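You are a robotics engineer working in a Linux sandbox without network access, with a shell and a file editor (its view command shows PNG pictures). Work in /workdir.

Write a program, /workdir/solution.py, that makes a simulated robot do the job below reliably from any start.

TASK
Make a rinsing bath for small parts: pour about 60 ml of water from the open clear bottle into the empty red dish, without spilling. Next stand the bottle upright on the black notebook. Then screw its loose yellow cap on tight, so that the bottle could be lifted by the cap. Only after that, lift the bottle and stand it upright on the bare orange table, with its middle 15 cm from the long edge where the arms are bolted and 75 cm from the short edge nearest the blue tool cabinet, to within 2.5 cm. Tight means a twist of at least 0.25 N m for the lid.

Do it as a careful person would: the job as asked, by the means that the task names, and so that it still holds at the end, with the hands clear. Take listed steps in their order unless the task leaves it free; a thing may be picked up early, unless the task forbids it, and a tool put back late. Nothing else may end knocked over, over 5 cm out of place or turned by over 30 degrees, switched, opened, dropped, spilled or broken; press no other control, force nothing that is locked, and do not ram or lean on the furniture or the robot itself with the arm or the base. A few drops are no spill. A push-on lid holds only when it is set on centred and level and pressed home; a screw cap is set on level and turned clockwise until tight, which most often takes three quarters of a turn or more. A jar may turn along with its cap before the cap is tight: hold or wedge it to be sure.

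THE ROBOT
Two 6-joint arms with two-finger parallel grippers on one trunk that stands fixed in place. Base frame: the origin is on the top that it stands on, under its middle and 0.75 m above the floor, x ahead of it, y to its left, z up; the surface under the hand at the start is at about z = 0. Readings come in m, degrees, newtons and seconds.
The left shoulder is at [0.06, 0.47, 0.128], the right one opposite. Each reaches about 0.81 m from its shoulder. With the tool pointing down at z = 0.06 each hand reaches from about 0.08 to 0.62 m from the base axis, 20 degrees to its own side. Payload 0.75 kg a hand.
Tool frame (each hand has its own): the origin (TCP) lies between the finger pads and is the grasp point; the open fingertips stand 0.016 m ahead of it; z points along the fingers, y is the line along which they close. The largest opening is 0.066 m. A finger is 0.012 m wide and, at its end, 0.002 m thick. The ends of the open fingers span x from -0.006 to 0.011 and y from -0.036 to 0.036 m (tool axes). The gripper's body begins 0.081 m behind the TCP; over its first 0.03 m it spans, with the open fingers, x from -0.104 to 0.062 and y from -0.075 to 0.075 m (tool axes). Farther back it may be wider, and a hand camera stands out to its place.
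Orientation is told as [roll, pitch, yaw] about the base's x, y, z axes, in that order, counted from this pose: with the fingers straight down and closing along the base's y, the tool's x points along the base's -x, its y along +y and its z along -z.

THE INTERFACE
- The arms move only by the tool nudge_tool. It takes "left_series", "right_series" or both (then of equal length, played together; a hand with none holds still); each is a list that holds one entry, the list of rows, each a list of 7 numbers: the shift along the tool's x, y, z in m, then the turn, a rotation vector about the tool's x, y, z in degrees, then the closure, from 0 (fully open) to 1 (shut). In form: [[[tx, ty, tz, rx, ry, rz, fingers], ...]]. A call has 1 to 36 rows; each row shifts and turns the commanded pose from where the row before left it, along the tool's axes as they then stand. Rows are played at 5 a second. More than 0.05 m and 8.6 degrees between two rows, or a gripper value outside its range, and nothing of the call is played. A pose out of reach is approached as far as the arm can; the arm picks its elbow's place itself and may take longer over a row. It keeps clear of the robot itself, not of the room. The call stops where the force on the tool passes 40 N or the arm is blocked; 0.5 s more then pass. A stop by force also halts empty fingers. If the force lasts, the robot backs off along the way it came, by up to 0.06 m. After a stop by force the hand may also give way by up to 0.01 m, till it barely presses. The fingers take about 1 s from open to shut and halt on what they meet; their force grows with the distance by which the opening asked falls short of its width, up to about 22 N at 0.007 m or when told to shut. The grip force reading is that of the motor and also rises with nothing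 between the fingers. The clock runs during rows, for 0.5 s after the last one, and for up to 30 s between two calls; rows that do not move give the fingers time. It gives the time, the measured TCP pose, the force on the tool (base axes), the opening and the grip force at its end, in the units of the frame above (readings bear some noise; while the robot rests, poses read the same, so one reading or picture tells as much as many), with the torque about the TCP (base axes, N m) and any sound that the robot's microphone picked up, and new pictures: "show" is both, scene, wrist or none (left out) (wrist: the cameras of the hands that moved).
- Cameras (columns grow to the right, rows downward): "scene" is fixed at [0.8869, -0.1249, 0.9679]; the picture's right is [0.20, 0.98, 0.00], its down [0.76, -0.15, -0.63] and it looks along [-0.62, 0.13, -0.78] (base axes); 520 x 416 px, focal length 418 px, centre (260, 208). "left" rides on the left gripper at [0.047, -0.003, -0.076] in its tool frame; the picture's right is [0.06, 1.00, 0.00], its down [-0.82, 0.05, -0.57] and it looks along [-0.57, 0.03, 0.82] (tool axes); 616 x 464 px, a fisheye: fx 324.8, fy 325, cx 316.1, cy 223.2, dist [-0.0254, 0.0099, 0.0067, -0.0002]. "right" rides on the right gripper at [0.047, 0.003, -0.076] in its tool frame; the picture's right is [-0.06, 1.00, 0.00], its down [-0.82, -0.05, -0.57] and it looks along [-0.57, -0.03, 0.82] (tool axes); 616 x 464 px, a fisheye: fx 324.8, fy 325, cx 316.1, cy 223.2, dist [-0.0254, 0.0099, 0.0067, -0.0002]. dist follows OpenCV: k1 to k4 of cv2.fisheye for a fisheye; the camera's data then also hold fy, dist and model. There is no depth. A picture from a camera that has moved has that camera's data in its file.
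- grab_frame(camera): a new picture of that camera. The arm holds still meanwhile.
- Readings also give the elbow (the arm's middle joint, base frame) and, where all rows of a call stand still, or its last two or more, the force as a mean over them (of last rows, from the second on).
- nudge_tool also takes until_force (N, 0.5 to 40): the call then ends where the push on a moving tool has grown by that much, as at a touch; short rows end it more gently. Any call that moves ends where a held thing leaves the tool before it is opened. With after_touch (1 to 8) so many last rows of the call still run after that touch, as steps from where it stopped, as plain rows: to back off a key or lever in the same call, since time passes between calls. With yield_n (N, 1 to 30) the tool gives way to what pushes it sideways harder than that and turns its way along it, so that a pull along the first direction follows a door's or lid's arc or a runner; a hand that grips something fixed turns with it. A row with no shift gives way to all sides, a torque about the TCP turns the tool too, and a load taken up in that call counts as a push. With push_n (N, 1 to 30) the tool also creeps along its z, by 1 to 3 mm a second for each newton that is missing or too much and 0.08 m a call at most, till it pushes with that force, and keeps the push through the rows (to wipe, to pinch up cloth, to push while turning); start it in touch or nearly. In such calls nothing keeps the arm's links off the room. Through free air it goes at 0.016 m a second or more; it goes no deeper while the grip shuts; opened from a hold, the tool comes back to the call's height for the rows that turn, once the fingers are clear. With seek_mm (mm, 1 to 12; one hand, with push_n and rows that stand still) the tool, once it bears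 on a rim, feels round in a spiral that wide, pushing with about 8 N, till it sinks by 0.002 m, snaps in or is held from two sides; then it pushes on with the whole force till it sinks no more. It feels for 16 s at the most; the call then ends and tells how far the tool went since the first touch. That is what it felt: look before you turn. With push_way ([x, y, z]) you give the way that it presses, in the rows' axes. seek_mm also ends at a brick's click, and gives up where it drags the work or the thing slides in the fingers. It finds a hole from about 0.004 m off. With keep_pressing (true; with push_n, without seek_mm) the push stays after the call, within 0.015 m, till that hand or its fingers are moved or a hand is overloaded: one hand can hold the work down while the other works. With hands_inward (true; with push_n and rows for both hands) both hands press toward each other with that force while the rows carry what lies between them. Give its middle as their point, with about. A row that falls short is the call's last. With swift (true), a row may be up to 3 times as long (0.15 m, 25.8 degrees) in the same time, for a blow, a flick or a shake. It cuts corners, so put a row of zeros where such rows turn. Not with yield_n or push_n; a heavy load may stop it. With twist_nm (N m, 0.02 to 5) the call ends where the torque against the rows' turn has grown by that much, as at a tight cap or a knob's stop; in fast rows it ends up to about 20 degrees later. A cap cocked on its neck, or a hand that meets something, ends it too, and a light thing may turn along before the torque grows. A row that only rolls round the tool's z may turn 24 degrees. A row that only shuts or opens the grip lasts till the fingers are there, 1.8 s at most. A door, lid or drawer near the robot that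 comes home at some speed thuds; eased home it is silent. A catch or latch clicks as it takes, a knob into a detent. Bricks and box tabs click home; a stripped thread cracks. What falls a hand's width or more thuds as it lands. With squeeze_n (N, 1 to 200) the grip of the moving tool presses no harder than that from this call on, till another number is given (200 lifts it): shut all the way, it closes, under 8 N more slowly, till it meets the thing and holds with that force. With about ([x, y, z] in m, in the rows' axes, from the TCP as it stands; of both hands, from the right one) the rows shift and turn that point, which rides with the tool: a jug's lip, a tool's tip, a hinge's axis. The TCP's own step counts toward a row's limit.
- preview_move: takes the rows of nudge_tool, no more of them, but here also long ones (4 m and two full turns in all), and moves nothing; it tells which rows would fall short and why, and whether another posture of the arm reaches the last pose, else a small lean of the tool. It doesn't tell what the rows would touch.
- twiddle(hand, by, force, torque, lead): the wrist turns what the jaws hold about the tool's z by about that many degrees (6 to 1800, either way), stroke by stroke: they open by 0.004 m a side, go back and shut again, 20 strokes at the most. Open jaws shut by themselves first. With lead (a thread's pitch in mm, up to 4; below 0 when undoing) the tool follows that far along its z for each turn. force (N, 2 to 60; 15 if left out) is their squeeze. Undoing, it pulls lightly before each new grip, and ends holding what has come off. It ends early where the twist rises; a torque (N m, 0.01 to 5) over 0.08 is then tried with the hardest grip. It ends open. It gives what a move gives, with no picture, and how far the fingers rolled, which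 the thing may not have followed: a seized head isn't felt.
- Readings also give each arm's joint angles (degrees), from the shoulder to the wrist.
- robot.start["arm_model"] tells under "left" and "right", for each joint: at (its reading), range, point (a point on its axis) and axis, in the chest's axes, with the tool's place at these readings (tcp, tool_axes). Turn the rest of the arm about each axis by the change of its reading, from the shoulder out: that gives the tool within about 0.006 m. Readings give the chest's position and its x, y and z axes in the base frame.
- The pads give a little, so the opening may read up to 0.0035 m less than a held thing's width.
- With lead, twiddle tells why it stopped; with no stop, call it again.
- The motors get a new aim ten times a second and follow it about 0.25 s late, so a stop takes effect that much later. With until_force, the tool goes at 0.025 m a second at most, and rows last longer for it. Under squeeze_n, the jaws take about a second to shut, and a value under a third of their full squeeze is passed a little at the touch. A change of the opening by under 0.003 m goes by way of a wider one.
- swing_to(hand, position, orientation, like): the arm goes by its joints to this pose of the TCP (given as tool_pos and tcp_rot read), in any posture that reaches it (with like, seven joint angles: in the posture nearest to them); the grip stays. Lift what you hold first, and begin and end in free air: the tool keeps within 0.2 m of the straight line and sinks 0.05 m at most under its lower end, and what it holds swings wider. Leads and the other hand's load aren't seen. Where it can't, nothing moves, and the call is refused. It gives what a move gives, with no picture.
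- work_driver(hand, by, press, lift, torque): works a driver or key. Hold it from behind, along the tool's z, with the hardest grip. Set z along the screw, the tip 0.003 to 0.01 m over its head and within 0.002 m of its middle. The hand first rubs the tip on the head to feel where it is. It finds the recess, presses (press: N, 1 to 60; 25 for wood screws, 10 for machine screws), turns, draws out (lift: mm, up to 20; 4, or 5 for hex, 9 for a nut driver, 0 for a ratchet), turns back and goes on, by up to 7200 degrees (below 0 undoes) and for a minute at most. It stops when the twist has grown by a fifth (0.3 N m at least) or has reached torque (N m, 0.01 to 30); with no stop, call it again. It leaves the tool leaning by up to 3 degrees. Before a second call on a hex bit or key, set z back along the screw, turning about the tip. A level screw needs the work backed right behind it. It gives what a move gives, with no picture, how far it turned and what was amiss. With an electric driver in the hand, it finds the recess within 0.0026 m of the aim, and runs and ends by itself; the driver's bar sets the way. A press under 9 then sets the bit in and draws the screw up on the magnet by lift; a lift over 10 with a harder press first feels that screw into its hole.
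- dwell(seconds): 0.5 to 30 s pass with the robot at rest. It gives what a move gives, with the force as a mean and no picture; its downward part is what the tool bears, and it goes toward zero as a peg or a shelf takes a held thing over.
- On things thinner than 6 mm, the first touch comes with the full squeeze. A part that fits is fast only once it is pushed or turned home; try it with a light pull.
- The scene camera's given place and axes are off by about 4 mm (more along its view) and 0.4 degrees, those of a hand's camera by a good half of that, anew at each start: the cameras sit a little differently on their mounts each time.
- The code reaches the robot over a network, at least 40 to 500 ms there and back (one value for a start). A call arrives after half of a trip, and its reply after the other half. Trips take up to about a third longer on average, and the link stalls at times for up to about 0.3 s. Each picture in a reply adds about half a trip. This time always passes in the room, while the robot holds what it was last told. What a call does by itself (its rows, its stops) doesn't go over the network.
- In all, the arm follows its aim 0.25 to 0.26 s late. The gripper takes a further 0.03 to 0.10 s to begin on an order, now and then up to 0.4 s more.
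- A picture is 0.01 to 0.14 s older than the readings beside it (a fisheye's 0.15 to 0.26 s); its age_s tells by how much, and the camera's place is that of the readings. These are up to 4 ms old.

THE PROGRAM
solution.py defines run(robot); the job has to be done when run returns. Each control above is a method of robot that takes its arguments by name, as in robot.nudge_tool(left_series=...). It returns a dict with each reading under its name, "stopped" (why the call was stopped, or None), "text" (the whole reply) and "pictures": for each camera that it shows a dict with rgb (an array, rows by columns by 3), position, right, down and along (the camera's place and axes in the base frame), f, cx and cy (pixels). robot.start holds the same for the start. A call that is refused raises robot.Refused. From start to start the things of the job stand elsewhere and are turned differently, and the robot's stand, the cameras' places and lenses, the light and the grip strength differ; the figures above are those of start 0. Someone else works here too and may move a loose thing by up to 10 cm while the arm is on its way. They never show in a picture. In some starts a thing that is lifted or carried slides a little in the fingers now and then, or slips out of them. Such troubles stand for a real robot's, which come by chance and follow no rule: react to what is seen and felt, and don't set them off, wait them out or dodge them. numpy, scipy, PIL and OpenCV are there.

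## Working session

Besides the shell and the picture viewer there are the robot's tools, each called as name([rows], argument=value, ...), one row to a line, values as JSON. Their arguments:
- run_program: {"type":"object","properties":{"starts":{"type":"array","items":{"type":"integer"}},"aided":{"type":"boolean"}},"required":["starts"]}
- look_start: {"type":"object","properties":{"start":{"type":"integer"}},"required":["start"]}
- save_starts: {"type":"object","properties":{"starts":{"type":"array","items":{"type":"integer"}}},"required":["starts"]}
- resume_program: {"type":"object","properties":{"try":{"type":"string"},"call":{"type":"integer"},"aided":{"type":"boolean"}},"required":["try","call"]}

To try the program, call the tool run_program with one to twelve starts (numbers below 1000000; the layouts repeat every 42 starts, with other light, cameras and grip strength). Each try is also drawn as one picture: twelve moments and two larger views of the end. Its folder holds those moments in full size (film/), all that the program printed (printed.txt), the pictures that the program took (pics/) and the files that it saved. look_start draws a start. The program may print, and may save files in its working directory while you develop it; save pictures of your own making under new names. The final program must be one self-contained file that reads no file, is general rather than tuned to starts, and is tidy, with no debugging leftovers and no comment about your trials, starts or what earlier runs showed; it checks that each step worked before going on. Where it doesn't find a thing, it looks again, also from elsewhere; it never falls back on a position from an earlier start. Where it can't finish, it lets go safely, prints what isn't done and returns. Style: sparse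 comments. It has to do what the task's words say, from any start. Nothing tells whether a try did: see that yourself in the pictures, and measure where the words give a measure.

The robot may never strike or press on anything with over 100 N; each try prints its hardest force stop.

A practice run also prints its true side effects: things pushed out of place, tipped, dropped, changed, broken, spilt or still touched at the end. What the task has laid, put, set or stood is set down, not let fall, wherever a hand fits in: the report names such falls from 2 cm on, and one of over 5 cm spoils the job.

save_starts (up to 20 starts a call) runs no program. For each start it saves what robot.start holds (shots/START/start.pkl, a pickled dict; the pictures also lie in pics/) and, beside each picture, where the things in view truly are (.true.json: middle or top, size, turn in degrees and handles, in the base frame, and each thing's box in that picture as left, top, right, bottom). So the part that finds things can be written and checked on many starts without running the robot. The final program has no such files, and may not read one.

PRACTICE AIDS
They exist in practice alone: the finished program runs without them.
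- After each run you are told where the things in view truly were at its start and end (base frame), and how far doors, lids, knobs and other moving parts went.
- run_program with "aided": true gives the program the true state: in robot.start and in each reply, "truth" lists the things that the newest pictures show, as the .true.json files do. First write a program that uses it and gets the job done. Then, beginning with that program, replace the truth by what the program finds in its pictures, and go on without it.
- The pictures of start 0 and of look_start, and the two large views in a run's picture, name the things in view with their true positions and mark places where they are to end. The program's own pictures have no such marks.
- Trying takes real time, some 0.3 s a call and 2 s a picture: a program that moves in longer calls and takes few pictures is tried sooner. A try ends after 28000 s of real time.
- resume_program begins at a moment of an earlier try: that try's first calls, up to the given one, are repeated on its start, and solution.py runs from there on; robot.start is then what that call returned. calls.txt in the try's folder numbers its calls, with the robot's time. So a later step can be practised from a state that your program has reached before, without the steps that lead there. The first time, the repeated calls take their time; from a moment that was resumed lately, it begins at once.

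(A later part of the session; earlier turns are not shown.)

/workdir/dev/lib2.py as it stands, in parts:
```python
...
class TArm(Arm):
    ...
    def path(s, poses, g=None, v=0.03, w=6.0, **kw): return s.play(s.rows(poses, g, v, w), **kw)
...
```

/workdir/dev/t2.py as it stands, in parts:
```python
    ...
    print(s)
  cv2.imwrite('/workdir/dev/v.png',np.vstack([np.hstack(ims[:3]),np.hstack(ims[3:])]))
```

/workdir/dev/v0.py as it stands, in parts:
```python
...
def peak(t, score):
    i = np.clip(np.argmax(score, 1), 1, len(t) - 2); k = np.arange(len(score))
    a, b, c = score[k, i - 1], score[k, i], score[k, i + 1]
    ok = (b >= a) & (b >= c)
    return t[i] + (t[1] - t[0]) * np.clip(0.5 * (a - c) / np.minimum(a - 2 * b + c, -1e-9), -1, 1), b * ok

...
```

resume_program(try="runs/010_start0", call=97, aided=true)

```text
start 0: the program ran to its end; ended at 212 s after 8 calls; force stops 0; side effects: water tipped; spilled 239 ml or g; water is still touched; something was spilt; picture: runs/020_start0/film.png
truly, at the start (base frame, m): water bottle middle [0.052, -0.217, 0.107], turned 144.0 degrees; red parts dish middle [0.252, -0.325, 0.023], turned -112.0 degrees; notebook middle [0.454, -0.299, 0.013], turned 166.0 degrees; table front strip top [0.04, 0.15, 0.0], turned -90.0 degrees; front port wheel middle [0.455, 0.376, 0.144], turned to -0.0 degrees (shut 0.0, open 360.0); mouse cord middle [0.387, 0.45, 0.006]; mouse scroll wheel middle [0.365, 0.244, 0.025], turned to 0.0 degrees (shut 0.0, open 360.0); rear port wheel middle [0.404, -0.09, 0.178], turned to -0.0 degrees (shut 0.0, open 360.0); lid middle [0.08, -0.3, 0.007], turned -90.0 degrees; pendant reverse key middle [0.306, 0.741, 0.033], slid to -0.0 (shut 0.0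, open 0.002); pliers middle [0.29, -0.678, 0.008], turned -10.0 degrees; computer mouse middle [0.357, 0.213, 0.019], turned -106.0 degrees; small cutting mat middle [0.49, -0.276, 0.005], turned -89.0 degrees; pendant power knob middle [0.258, 0.764, 0.037], turned to 0.0 degrees (shut 0.0, open 90.0); pendant spin key middle [0.302, 0.77, 0.033], slid to -0.0 (shut 0.0, open 0.002); deck screw middle [0.609, 0.173, 0.347], turned -90.0 degrees
truly, at the end (base frame, m): water bottle middle [0.434, -0.499, 0.186], turned -87.0 degrees; red parts dish middle [0.252, -0.325, 0.023], turned -112.0 degrees; notebook middle [0.454, -0.299, 0.013], turned 166.0 degrees; table front strip top [0.04, 0.15, 0.0], turned -90.0 degrees; lid middle [0.08, -0.3, 0.007], turned -90.0 degrees; rear port wheel middle [0.404, -0.09, 0.178], turned to -0.0 degrees (shut 0.0, open 360.0); short cross screwdriver middle [0.696, -0.526, 0.017], turned -2.0 degrees; medium flat screwdriver middle [0.71, -0.557, 0.017], turned -2.0 degrees; small cutting mat middle [0.49, -0.276, 0.005], turned -89.0 degrees; pliers middle [0.29, -0.678, 0.008], turned -10.0 degrees; battery pack middle [0.47, -0.77, 0.024], turned -80.0 degrees; marker pen middle [0.27, -0.755, 0.009], turned -6.0 degrees; large cutting mat middle [0.625, -0.259, 0.002], turned -89.0 degrees; computer mouse middle [0.357, 0.213, 0.019], turned -106.0 degrees; insulating tape middle [0.25, -0.83, 0.01], turned -90.0 degrees; red wire spool middle [0.617, -0.097, 0.046], turned -90.0 degrees
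truly, parts that move: front port wheel turns from 0 (shut) to 360 (open) degrees: -0 at the start, -0 to -0 on the way, -0 at the end; mouse scroll wheel turns from 0 (shut) to 360 (open) degrees: 0 at the start, 0 to 0 on the way, 0 at the end; rear port wheel turns from 0 (shut) to 360 (open) degrees: -0 at the start, -0 to -0 on the way, -0 at the end; pendant reverse key slides from 0 (shut) to 2 (open) mm: -0 at the start, -0 to -0 on the way, -0 at the end; pendant power knob turns from 0 (shut) to 90 (open) degrees: 0 at the start, 0 to 0 on the way, 0 at the end; pendant spin key slides from 0 (shut) to 2 (open) mm: -0 at the start, -0 to -0 on the way, -0 at the end
```

```bash
cd /workdir; cat > dev/sh.py <<'E'
import pickle,sys,numpy as np,cv2
def tile(ims,cols,path='dev/v.png',labels=None):
    h=max(i.shape[0] for i in ims); w=max(i.shape[1] for i in ims); rows=(len(ims)+cols-1)//cols
    S=np.zeros((rows*h,cols*w,3),np.uint8)
    for k,i in enumerate(ims):
        i=np.ascontiguousarray(i)
        if labels: cv2.putText(i,str(labels[k]),(3,14),0,0.5,(255,255,255),1)
        S[k//cols*h:k//cols*h+i.shape[0],k%cols*w:k%cols*w+i.shape[1]]=i
    cv2.imwrite(path,S[...,::-1])
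def zoom(im,x0,y0,x1,y1,s): return cv2.resize(im[max(y0,0):y1,max(x0,0):x1],None,fx=s,fy=s,interpolation=cv2.INTER_CUBIC)
E
python - <<'E'
import sys; sys.path.insert(0,'dev')
from sh import *
L=pickle.load(open('runs/010_start0/log.pkl','rb'))
idx=[0,48,1,49,3,45]
tile([zoom(L[i]['pic']['rgb'],110,0,510,330,1.3) for i in idx],2,labels=idx)
E
```

```text
(no output)
```

View /workdir/dev/v.png

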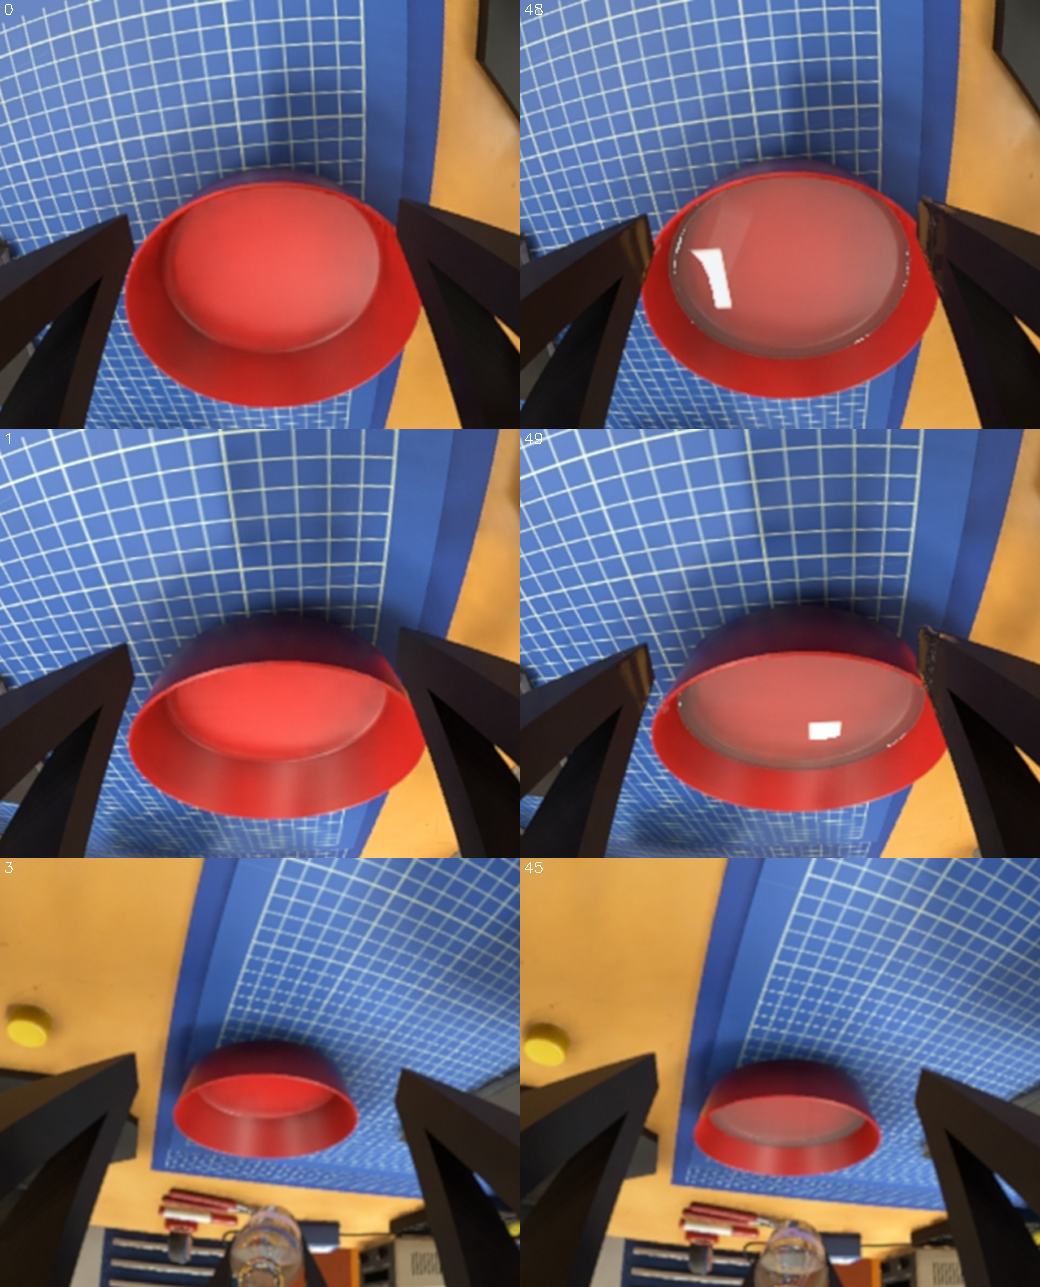

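```bash
mkdir -p /workdir/src; cd /workdir; cat > src/a_base.py <<'E'
"""Pour 60 ml into the dish, cap the bottle on the notebook, then stand it at its place on the table."""
import cv2
import numpy as np
from scipy.ndimage import gaussian_filter1d
from scipy.optimize import least_squares
from scipy.spatial.transform import Rotation
import pickle  #D
np.set_printoptions(precision=4, suppress=True, linewidth=250)  #D
NOTES = []  #D
def note(*a):  #D
    if not NOTES: NOTES.append(open('notes.txt', 'w'))  #D
    print(*a, file=NOTES[0], flush=True)  #D

UP = np.array([0.0, 0.0, 1.0])


class Failed(Exception):
    pass


# ---------------------------------------------------------------- geometry

def turn(v):
    """Rotation matrix of a rotation vector in degrees."""
    return cv2.Rodrigues(np.radians(np.asarray(v, float)))[0]


def turn_of(R):
    return Rotation.from_matrix(R).as_rotvec(degrees=True)


def Ry(a):
    return turn([0, a, 0])


def Rz(a):
    return turn([0, 0, a])


def tool_axes(heading, down, roll=0.0):
    return Rz(heading) @ Ry(90 + down) @ Rz(roll)


def way(heading):
    return Rz(heading)[:, 0]


def bearing(v):
    return np.degrees(np.arctan2(v[1], v[0]))


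def wrap(a):
    return (a + 180) % 360 - 180


def norm(v):
    return np.linalg.norm(v, axis=-1)


def flat(v):
    return np.array([v[0], v[1], 0.0])


def circle(radius, z=0.0, n=72):
    a = np.linspace(0, 2 * np.pi, n, endpoint=False)
    return np.stack([radius * np.cos(a), radius * np.sin(a), np.full(n, z)], -1)


def grid(centre, half, step):
    axes = [c + np.arange(-h, h + 1e-9, step) if h else [c] for c, h in zip(centre, half)]
    return np.stack(np.meshgrid(*axes, indexing='ij'), -1).reshape(-1, 3)


def robust_fit(residual, x, scale, rounds=5):
    x = np.array(x, float)
    for _ in range(rounds):
        r = residual(x)
        J = np.stack([(residual(x + 1e-5 * e) - r) / 1e-5 for e in np.eye(len(x))], 1)
        w = 1 / np.sqrt(1 + (r / scale) ** 2)
        x -= np.linalg.lstsq(J * w[:, None], r * w, rcond=None)[0]
    return x

E
cat > src/c_view.py <<'E'

# ---------------------------------------------------------------- pictures

OPEN_FINGERS = ([(0, 232), (218, 140), (228, 200), (160, 464), (0, 464)],
                [(616, 222), (400, 134), (394, 196), (462, 464), (616, 464)])


class View:
    """A hand camera's picture, with the camera's place c and axes R."""

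    def __init__(self, picture, c, R, fingers_open):
        self.img = picture['rgb'].astype(np.float32)
        self.c, self.R = c, R
        self.f = np.array([picture['f'], picture['fy']])
        self.middle = np.array([picture['cx'], picture['cy']])
        self.dist = np.r_[picture['dist'][::-1], 1.0]
        self.clear = np.zeros(self.img.shape[:2], np.float32)
        self.clear[3:-3, 3:-3] = 1
        if fingers_open:
            cv2.fillPoly(self.clear, [np.int32(p) for p in OPEN_FINGERS], 0)

    def project(self, points):
        X = (points - self.c) @ self.R
        r = np.hypot(X[..., 0], X[..., 1]) + 1e-12
        t = np.arctan2(r, X[..., 2])
        return X[..., :2] * (t * np.polyval(self.dist, np.minimum(t * t, 2)) / r)[..., None] * self.f + self.middle

    def scale(self, point):
        """Pixels per metre at a point."""
        return self.f[0] / norm(point - self.c)

    def red(self):
        r, g, b = cv2.split(self.img + 6)
        return np.minimum(r - g, r - 2 * g + b) / (r + g + b)

    def yellow(self):
        r, g, b = cv2.split(self.img + 8)
        return (np.minimum(r, 1.2 * g) - b) / (r + g + b) - np.maximum(r - 1.2 * g, 0) / (r + g + b)

    def grey(self):
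        top = self.img.max(2)
        return 1 - (top - self.img.min(2)) / (top + 20)


def sample(img, uv):
    points = np.float32(uv).reshape(-1, 2)
    padded = np.vstack([points, np.zeros((-len(points) % 1000, 2), np.float32)]).reshape(-1, 1000, 2)
    values = cv2.remap(img, padded, None, cv2.INTER_LINEAR, borderMode=cv2.BORDER_REPLICATE)
    return values.reshape(-1, *img.shape[2:])[:len(points)].reshape(uv.shape[:-1] + img.shape[2:])


def blur(img, sigma):
    return cv2.GaussianBlur(img, (0, 0), sigma)


def silhouette(view, centre, points, n=72):
    """Points along the outline of a convex thing, as offsets from its centre."""
    rays = centre + points - view.c
    axes = np.linalg.svd((centre - view.c)[None])[2]
    plane = rays @ axes[1:].T / (rays @ axes[0])[:, None]
    hull = cv2.convexHull(np.float32(plane * 1000), returnPoints=False)[:, 0]
    hull = np.r_[hull, hull[0]]
    length = np.r_[0, np.cumsum(norm(np.diff(plane[hull], axis=0)))]
    at = (np.arange(n) + 0.5) / n * length[-1]
    return np.stack([np.interp(at, length, points[hull, k]) for k in range(3)], 1)


def outward(uv):
    normal = (np.roll(uv, -1, 0) - np.roll(uv, 1, 0))[:, ::-1] * [1, -1]
    normal /= norm(normal)[:, None] + 1e-9
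    return normal * np.sign(((uv - uv.mean(0)) * normal).sum())


def summit(t, score):
    """Place and height of each row's highest peak."""
    i = np.clip(np.argmax(score, 1), 1, len(t) - 2)
    a, b, c = (score[np.arange(len(score)), i + k] for k in (-1, 0, 1))
    shift = np.clip(0.5 * (a - c) / np.minimum(a - 2 * b + c, -1e-9), -1, 1)
    return t[i] + (t[1] - t[0]) * shift, b * ((b >= a) & (b >= c))


def trace(view, feature, uv, reach, ridge):
    """Where a feature falls off (or peaks) across a closed curve of the picture."""
    normal = outward(uv)
    t = np.arange(-reach, reach + 0.1, 0.5)
    lines = uv[:, None] + t[:, None] * normal[:, None]
    along = (normal[:, ::-1] * [1, -1])[:, None]
    profile = sum(sample(feature, lines + k * along) for k in (-1, 0, 1)) / 3
    score = gaussian_filter1d(profile, 1.6, axis=1, order=0 if ridge else 1, mode='nearest')
    shift, strength = summit(t, score if ridge else -2 * score)
    return uv + shift[:, None] * normal, normal, strength, sample(view.clear, lines).min(1) > 0.5


def placed(pose, points):
    return pose[:3] + points @ turn(pose[3:]).T


def fit_curve(view, feature, curve, pose, free, reach, least, ridge=False, use=None):
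    """Refine the free parts of a pose so that a curve lies on the picture's edges.

    Gives the pose, the share of the curve in sight, and the share of that which fits."""
    pose, free = np.array(pose, float), list(free)
    for reach in (reach, (reach + 3) / 2, 3.5, 3):
        points = curve(pose) if callable(curve) else curve
        found, normal, strength, seen = trace(view, feature, view.project(placed(pose, points)), reach, ridge)
        if use is not None:
            seen &= use(placed(pose, points))
        good = seen & (strength > least)
        if good.sum() < 12:
            return pose, seen.mean(), 0.0

        def miss(x):
            trial = pose.copy()
            trial[free] = x
            return ((view.project(placed(trial, points)) - found) * normal).sum(1)[good]

        pose[free] = robust_fit(miss, pose[free], reach / 5)
    return pose, seen.mean(), (np.abs(miss(pose[free])) < 1.2).sum() / seen.sum()


def search(view, feature, centres, inside, outside=None):
    """The centre at which a feature is highest on some points, against others round them."""
    def mean(points):
        uv = view.project(centres[:, None] + points)
        clear = sample(view.clear, uv)
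        return (sample(feature, uv) * clear).sum(1) / np.maximum(clear.sum(1), 0.7 * len(points)), clear.mean(1)

    score, clear = mean(inside)
    if outside is not None:
        score -= mean(outside)[0]
    score[clear < 0.55] = -1
    best = np.argmax(score)
    return centres[best], score[best]

E
cat > dev/lab.py <<'E'
import pickle,sys,glob,numpy as np,cv2,time
sys.path.insert(0,'/workdir/dev')
from sh import tile,zoom
exec(''.join(open(f).read() for f in sorted(glob.glob('/workdir/src/*.py'))))
def picR(pic): return Rotation.from_matrix(np.array([pic['right'],pic['down'],pic['along']],float).T).as_matrix()
def rawview(pic,op=True): return View(pic,np.array(pic['position'],float),picR(pic),op)
def oldview(e,op=True):
    pic=e['pic']; d=e['d']; p=np.array(d['right_tool_pos']); R=Rotation.from_euler('xyz',d['right_tcp_rot'],degrees=True).as_matrix()@np.diag([-1.,1,-1])
    return View(pic,e['p']+e['R']@(R.T@(np.array(pic['position'])-p)),e['R']@R.T@picR(pic),op)
def draw(v,curves,s=3,pad=15):
    uv=np.vstack([v.project(c) for c in curves]); x0,y0=np.maximum(uv.min(0).astype(int)-pad,0); x1,y1=uv.max(0).astype(int)+pad
    im=zoom(v.img.astype(np.uint8),x0,y0,x1,y1,s)
    for k,c in enumerate(curves):
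        for p in (v.project(c)-[x0,y0]+0.5)*s-0.5: cv2.circle(im,(int(round(p[0])),int(round(p[1]))),1,[(0,255,0),(0,255,255),(255,255,255),(255,0,255)][k%4],-1)
    return im
E
cat > dev/d1.py <<'E'
from lab import *
L=pickle.load(open('runs/010_start0/log.pkl','rb'))
ims=[]
for i in (0,1,48,49):
    v=oldview(L[i],False); v.clear*=cv2.erode((v.img.max(2)>55).astype(np.float32),np.ones((3,3)))*0+1
    rg=v.img[...,0]-v.img[...,1]
    c,s=search(v,blur(v.red(),2),grid([0.25,-0.32,0.041],[0.04,0.04,0],0.002),circle(0.057,n=24),circle(0.069,n=24))
    for R in (0.0625,0.064):
        p,a,b=fit_curve(v,rg,circle(R),np.r_[c,0,0,0],range(5),10,4); print(i,R,c,round(s,2),p,a,b)
    rim=placed(p,circle(R))
    # unwrap far wall
    ims.append(draw(v,[rim,placed(p,circle(0.05,-0.033))],3))
tile(ims,2)
E
cd /workdir; PYTHONPATH=dev python dev/d1.py
```

```text
Traceback (most recent call last):
  File "/workdir/dev/d1.py", line 1, in <module>
    from lab import *
  File "/workdir/dev/lab.py", line 1, in <module>
    import pickle,sys,glob,numpy as np,cv2,time
ModuleNotFoundError: No module named 'cv2'
```

View /workdir/dev/v.png

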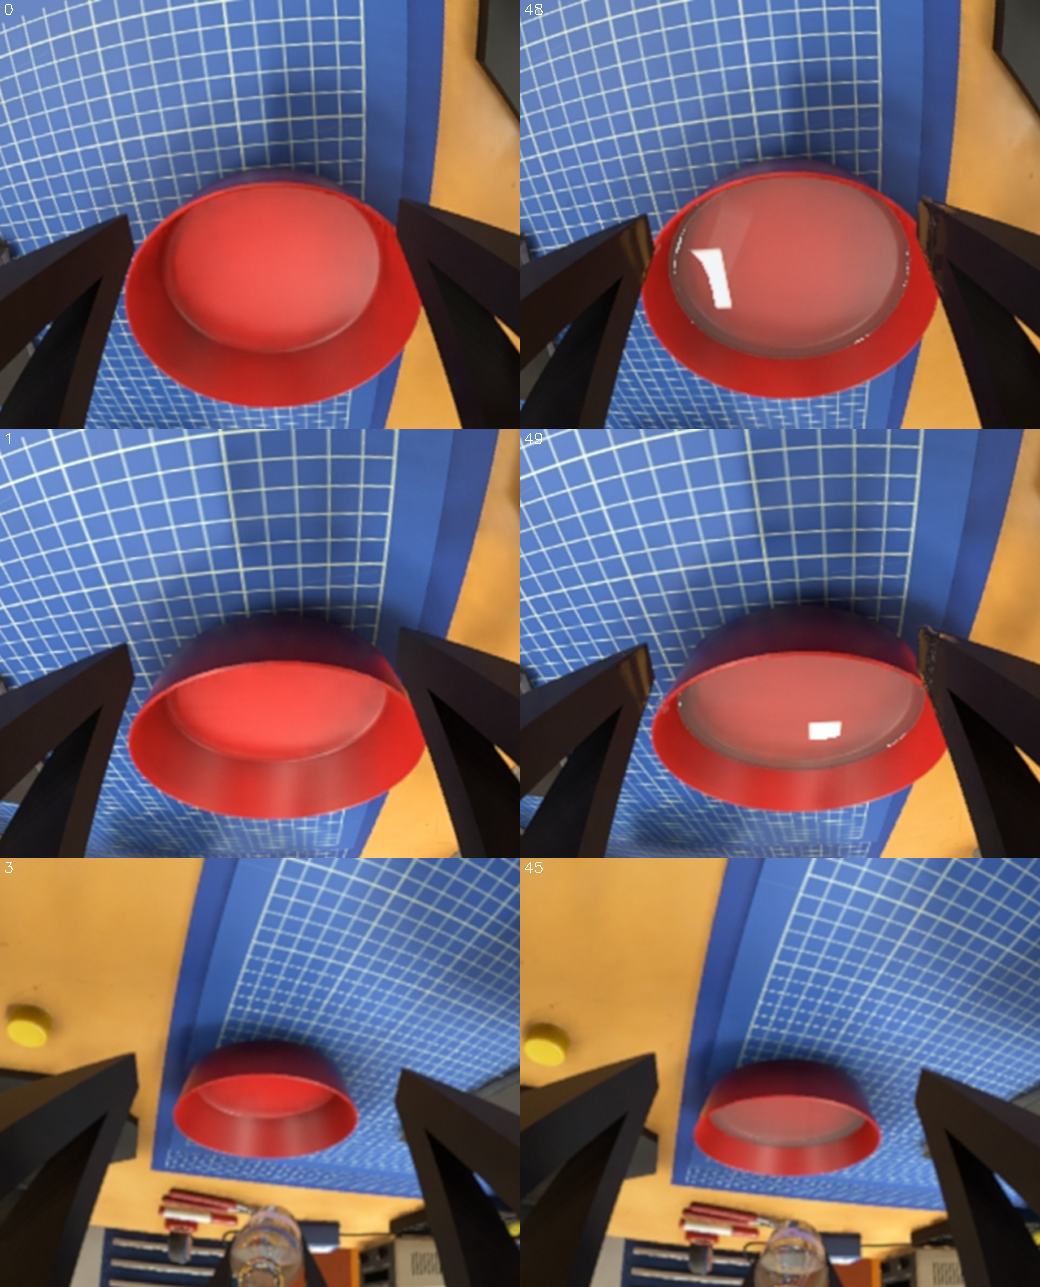

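```bash
cd /workdir; python dev/d1.py
```

```text
0 0.0625 [ 0.254 -0.324  0.041] 0.47 [ 0.2542 -0.3284  0.0453  0.1073 -0.335   0.    ] 1.0 0.9027777777777778
0 0.064 [ 0.254 -0.324  0.041] 0.47 [ 0.2543 -0.3255  0.0422  0.1076 -0.3345  0.    ] 1.0 0.9027777777777778
1 0.0625 [ 0.254 -0.322  0.041] 0.37 [ 0.2546 -0.3295  0.0443  0.298  -0.1898  0.    ] 1.0 0.9305555555555556
1 0.064 [ 0.254 -0.322  0.041] 0.37 [ 0.2547 -0.3258  0.0422  0.2998 -0.19    0.    ] 1.0 0.9305555555555556
48 0.0625 [ 0.254 -0.324  0.041] 0.41 [ 0.2539 -0.3278  0.0455  0.2106 -0.3014  0.    ] 1.0 0.8611111111111112
48 0.064 [ 0.254 -0.324  0.041] 0.41 [ 0.254  -0.3249  0.0425  0.2104 -0.3018  0.    ] 1.0 0.8611111111111112
49 0.0625 [ 0.256 -0.322  0.041] 0.31 [ 0.2547 -0.3302  0.0445  0.2202 -0.4252  0.    ] 1.0 0.875
49 0.064 [ 0.256 -0.322  0.041] 0.31 [ 0.2548 -0.3265  0.0424  0.2207 -0.4254  0.    ] 1.0 0.875
```

```bash
cd /workdir; cat > dev/d1.py <<'E'
from lab import *
L=pickle.load(open('runs/010_start0/log.pkl','rb'))
ims=[];un=[]
for i in (0,1,48,49):
    v=oldview(L[i],False)
    rg=v.img[...,0]-v.img[...,1]
    p,a,b=fit_curve(v,rg,circle(0.064),np.r_[0.254,-0.324,0.041,0,0,0],range(5),10,4)
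    wet=i>2
    f=-v.red() if wet else v.img[...,0]
    x=np.array([0.053,-0.022] if wet else [0.049,-0.033])
    if not wet:
        f=v.img[...,1]
    for reach in (8,5,3,3):
        P=placed(p,circle(*x,n=120)); found,n,st,seen=trace(v,f,v.project(P),reach,False)
        far=((P-p[:3])@(p[:3]-v.c)*1)>-0.001
        rimuv=v.project(placed(p,circle(0.062))); ok=far&np.array([cv2.pointPolygonTest(np.float32(rimuv),tuple(map(float,u)),True)>3 for u in found])&(st>0)
        res=lambda x:((v.project(placed(p,circle(*x,n=120)))-found)*n).sum(1)[ok]
        x=robust_fit(res,x,0.6)
    print(i,x,ok.sum(),np.median(np.abs(res(x))))
    ims.append(draw(v,[placed(p,circle(0.064)),placed(p,circle(*x))],3))
tile(ims,2)
E
python dev/d1.py
```

```text
0 [ 0.052  -0.0292] 88 0.31579467406870343
1 [ 0.0514 -0.0293] 64 0.4700108633791002
48 [ 0.0567 -0.0217] 82 0.13504225591069186
49 [ 0.0571 -0.0224] 68 0.2425825490142346
```

View /workdir/dev/v.png

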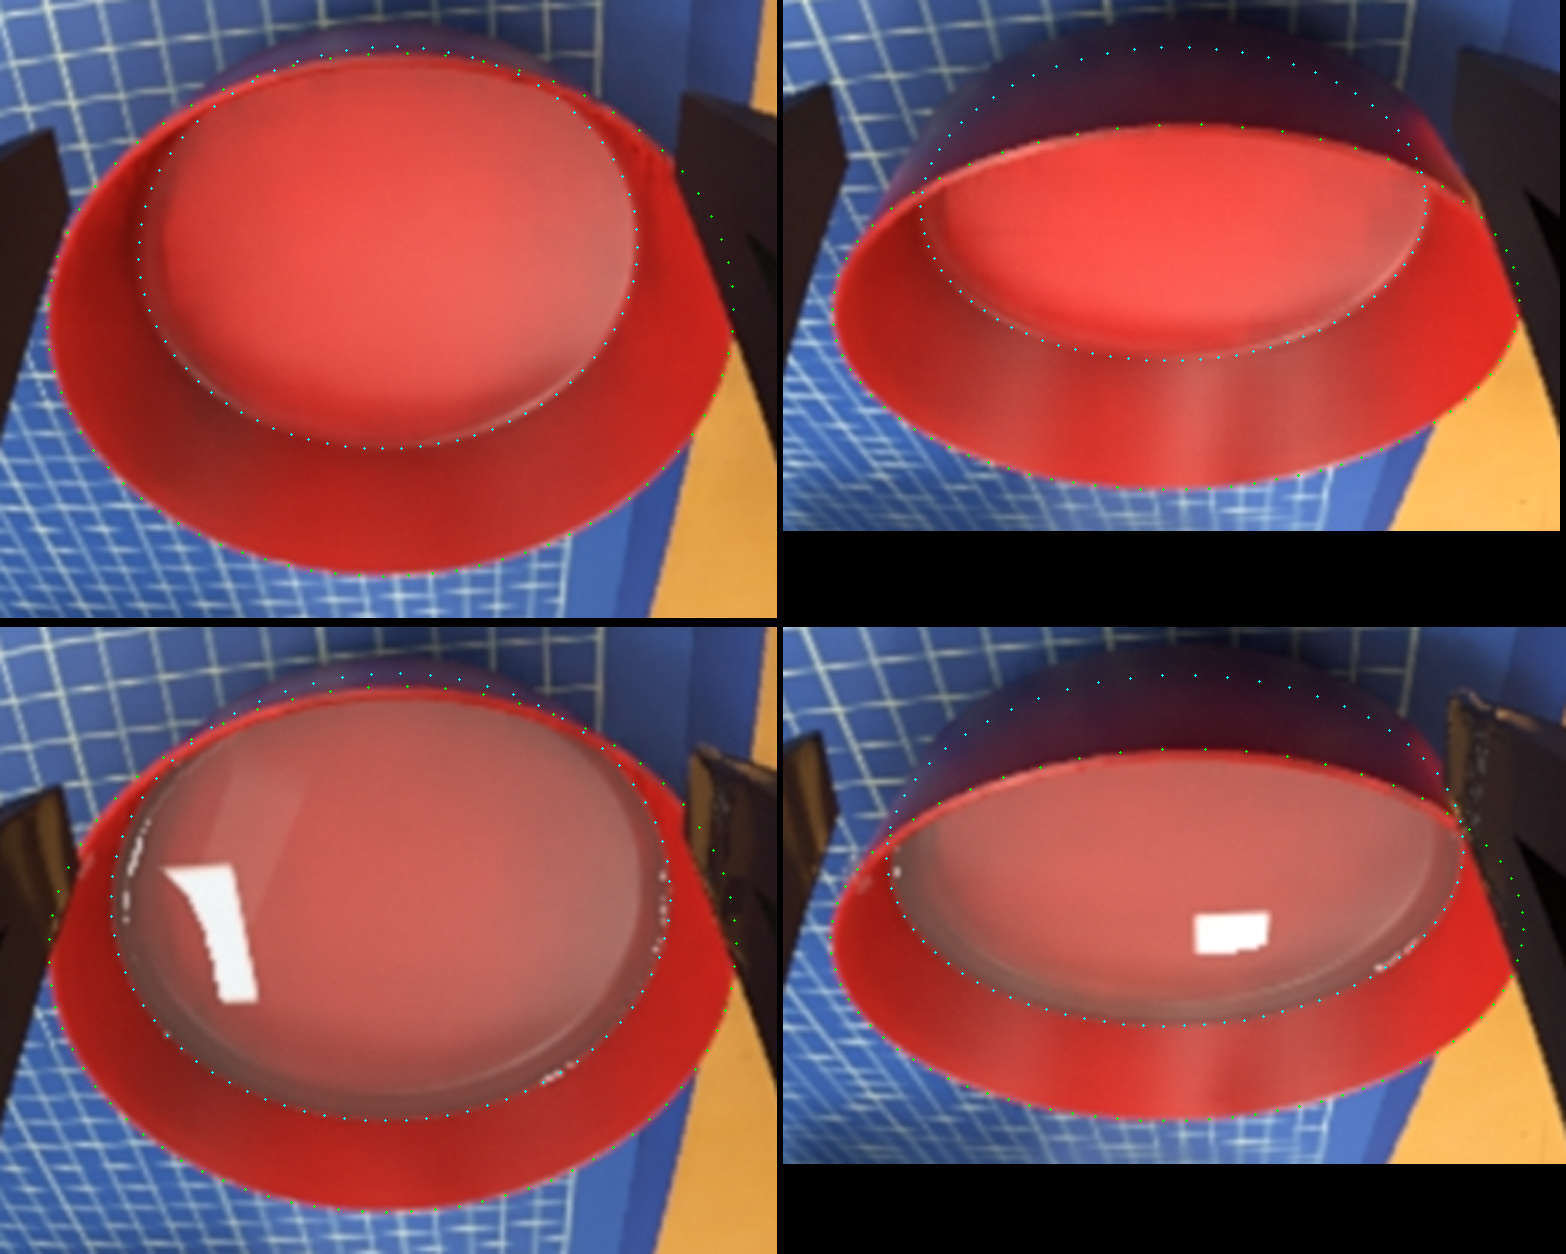

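```bash
cd /workdir; cat > dev/d2.py <<'E'
from lab import *
L=pickle.load(open('runs/010_start0/log.pkl','rb'))
ims=[];lab=[];p=None
def unwrap(v,p):
    away=bearing(p[:3]-v.c); ang=np.radians(away+np.linspace(-55,55,111)); d=np.arange(-0.036,-0.004,0.0002)
    r=0.0625+0.26*d
    P=np.stack([r[None]*np.cos(ang)[:,None],r[None]*np.sin(ang)[:,None],d[None]+0*ang[:,None]],-1)
    return d,v.project(placed(p,P))
for i,e in enumerate(L):
    if e['cam']!='left' or i<22 and i>4: continue
    v=rawview(e['pic']); rg=v.img[...,0]-v.img[...,1]
    if p is None:
        c,s=search(v,blur(v.red(),2),grid([0.25,-0.32,0.041],[0.08,0.08,0.03],0.005),circle(0.055,n=24),circle(0.075,0.006,n=24)); p=np.r_[c,0,0,0]; print(c,s)
    p,a,b=fit_curve(v,rg,circle(0.064),p,range(5),12,3)
    d,uv=unwrap(v,p); U=sample(v.img,uv); F=sample(v.red(),uv)
    if i==3: F0=F
    g=gaussian_filter1d(np.median(F,0),4,order=1); k=np.argmax(g)
    g2=gaussian_filter1d(np.median(F-F0,0),4,order=1); k2=np.argmax(g2)
    print(i,e['d']['t'],p,round(b,2),'edge',round(d[k]*1000,1),round(g[k]*1000,1),'diff',round(d[k2]*1000,1),round(g2[k2]*1000,1), 'floor',np.median(F-F0,0)[:20].mean().round(3), round(91+(d[k]+0.022)*10000))
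    ims.append(np.hstack([cv2.resize(np.uint8(U.transpose(1,0,2)[::-1]),None,fx=1.5,fy=1),cv2.resize(zoom(v.img.astype(np.uint8),230,130,400,330,1)[::-1,::-1],(136,160))])); lab.append(i)
tile(ims,5,labels=lab)
E
python dev/d2.py
```

```text
[ 0.245 -0.33   0.051] 0.4087864
3 45.3 [ 0.2453 -0.3347  0.0494 -1.8416 -0.4546  0.    ] 1.0 edge -32.6 1.0 diff -36.0 0.0 floor 0.0 -15
4 57.4 [ 0.2451 -0.3346  0.0494 -1.8243 -0.5255  0.    ] 0.99 edge -32.8 1.8 diff -30.0 0.3 floor -0.005 -17
22 101.3 [ 0.2453 -0.3344  0.0494 -1.8774 -0.5156  0.    ] 0.99 edge -33.0 1.7 diff -34.6 0.9 floor -0.015 -19
24 105.9 [ 0.2454 -0.3347  0.0493 -1.8938 -0.425   0.    ] 0.99 edge -32.6 1.6 diff -34.8 1.3 floor -0.018 -15
25 108.6 [ 0.2453 -0.3345  0.0494 -1.923  -0.4865  0.    ] 0.99 edge -32.4 2.4 diff -34.6 1.2 floor -0.018 -13
27 113.2 [ 0.2454 -0.3343  0.0492 -1.939  -0.4897  0.    ] 0.97 edge -32.2 2.3 diff -31.8 1.1 floor -0.024 -11
28 115.8 [ 0.2455 -0.3344  0.0492 -1.9526 -0.4535  0.    ] 0.99 edge -32.4 2.5 diff -32.6 1.9 floor -0.031 -13
30 120.5 [ 0.2454 -0.3342  0.0492 -1.99   -0.4417  0.    ] 0.96 edge -29.6 5.5 diff -30.4 3.9 floor -0.082 15
31 123.0 [ 0.2454 -0.3342  0.049  -2.1555 -0.5341  0.    ] 0.97 edge -29.8 7.7 diff -30.0 4.4 floor -0.113 13
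33 127.8 [ 0.2453 -0.3343  0.049  -2.2537 -0.5678  0.    ] 1.0 edge -30.0 8.3 diff -30.2 7.3 floor -0.164 11
34 130.4 [ 0.2453 -0.3342  0.049  -2.2394 -0.5962  0.    ] 1.0 edge -27.6 7.4 diff -27.8 8.5 floor -0.16 35
36 135.1 [ 0.2452 -0.3342  0.049  -2.24   -0.6262  0.    ] 1.0 edge -30.2 7.6 diff -29.2 8.4 floor -0.162 9
37 137.9 [ 0.2452 -0.3341  0.049  -2.2888 -0.6094  0.    ] 1.0 edge -28.0 7.8 diff -28.2 9.1 floor -0.167 31
39 142.6 [ 0.2453 -0.3343  0.0489 -2.411  -0.6523  0.    ] 0.96 edge -27.0 7.6 diff -28.0 8.3 floor -0.202 41
40 145.3 [ 0.2453 -0.3343  0.0489 -2.3685 -0.595   0.    ] 0.99 edge -27.2 7.0 diff -27.4 8.7 floor -0.203 39
42 150.0 [ 0.2452 -0.3343  0.0489 -2.3901 -0.6727  0.    ] 0.97 edge -25.8 9.3 diff -26.2 10.7 floor -0.196 53
45 155.8 [ 0.245  -0.3342  0.0493 -2.3194 -0.6704  0.    ] 1.0 edge -22.2 9.5 diff -22.4 8.6 floor -0.139 89
```

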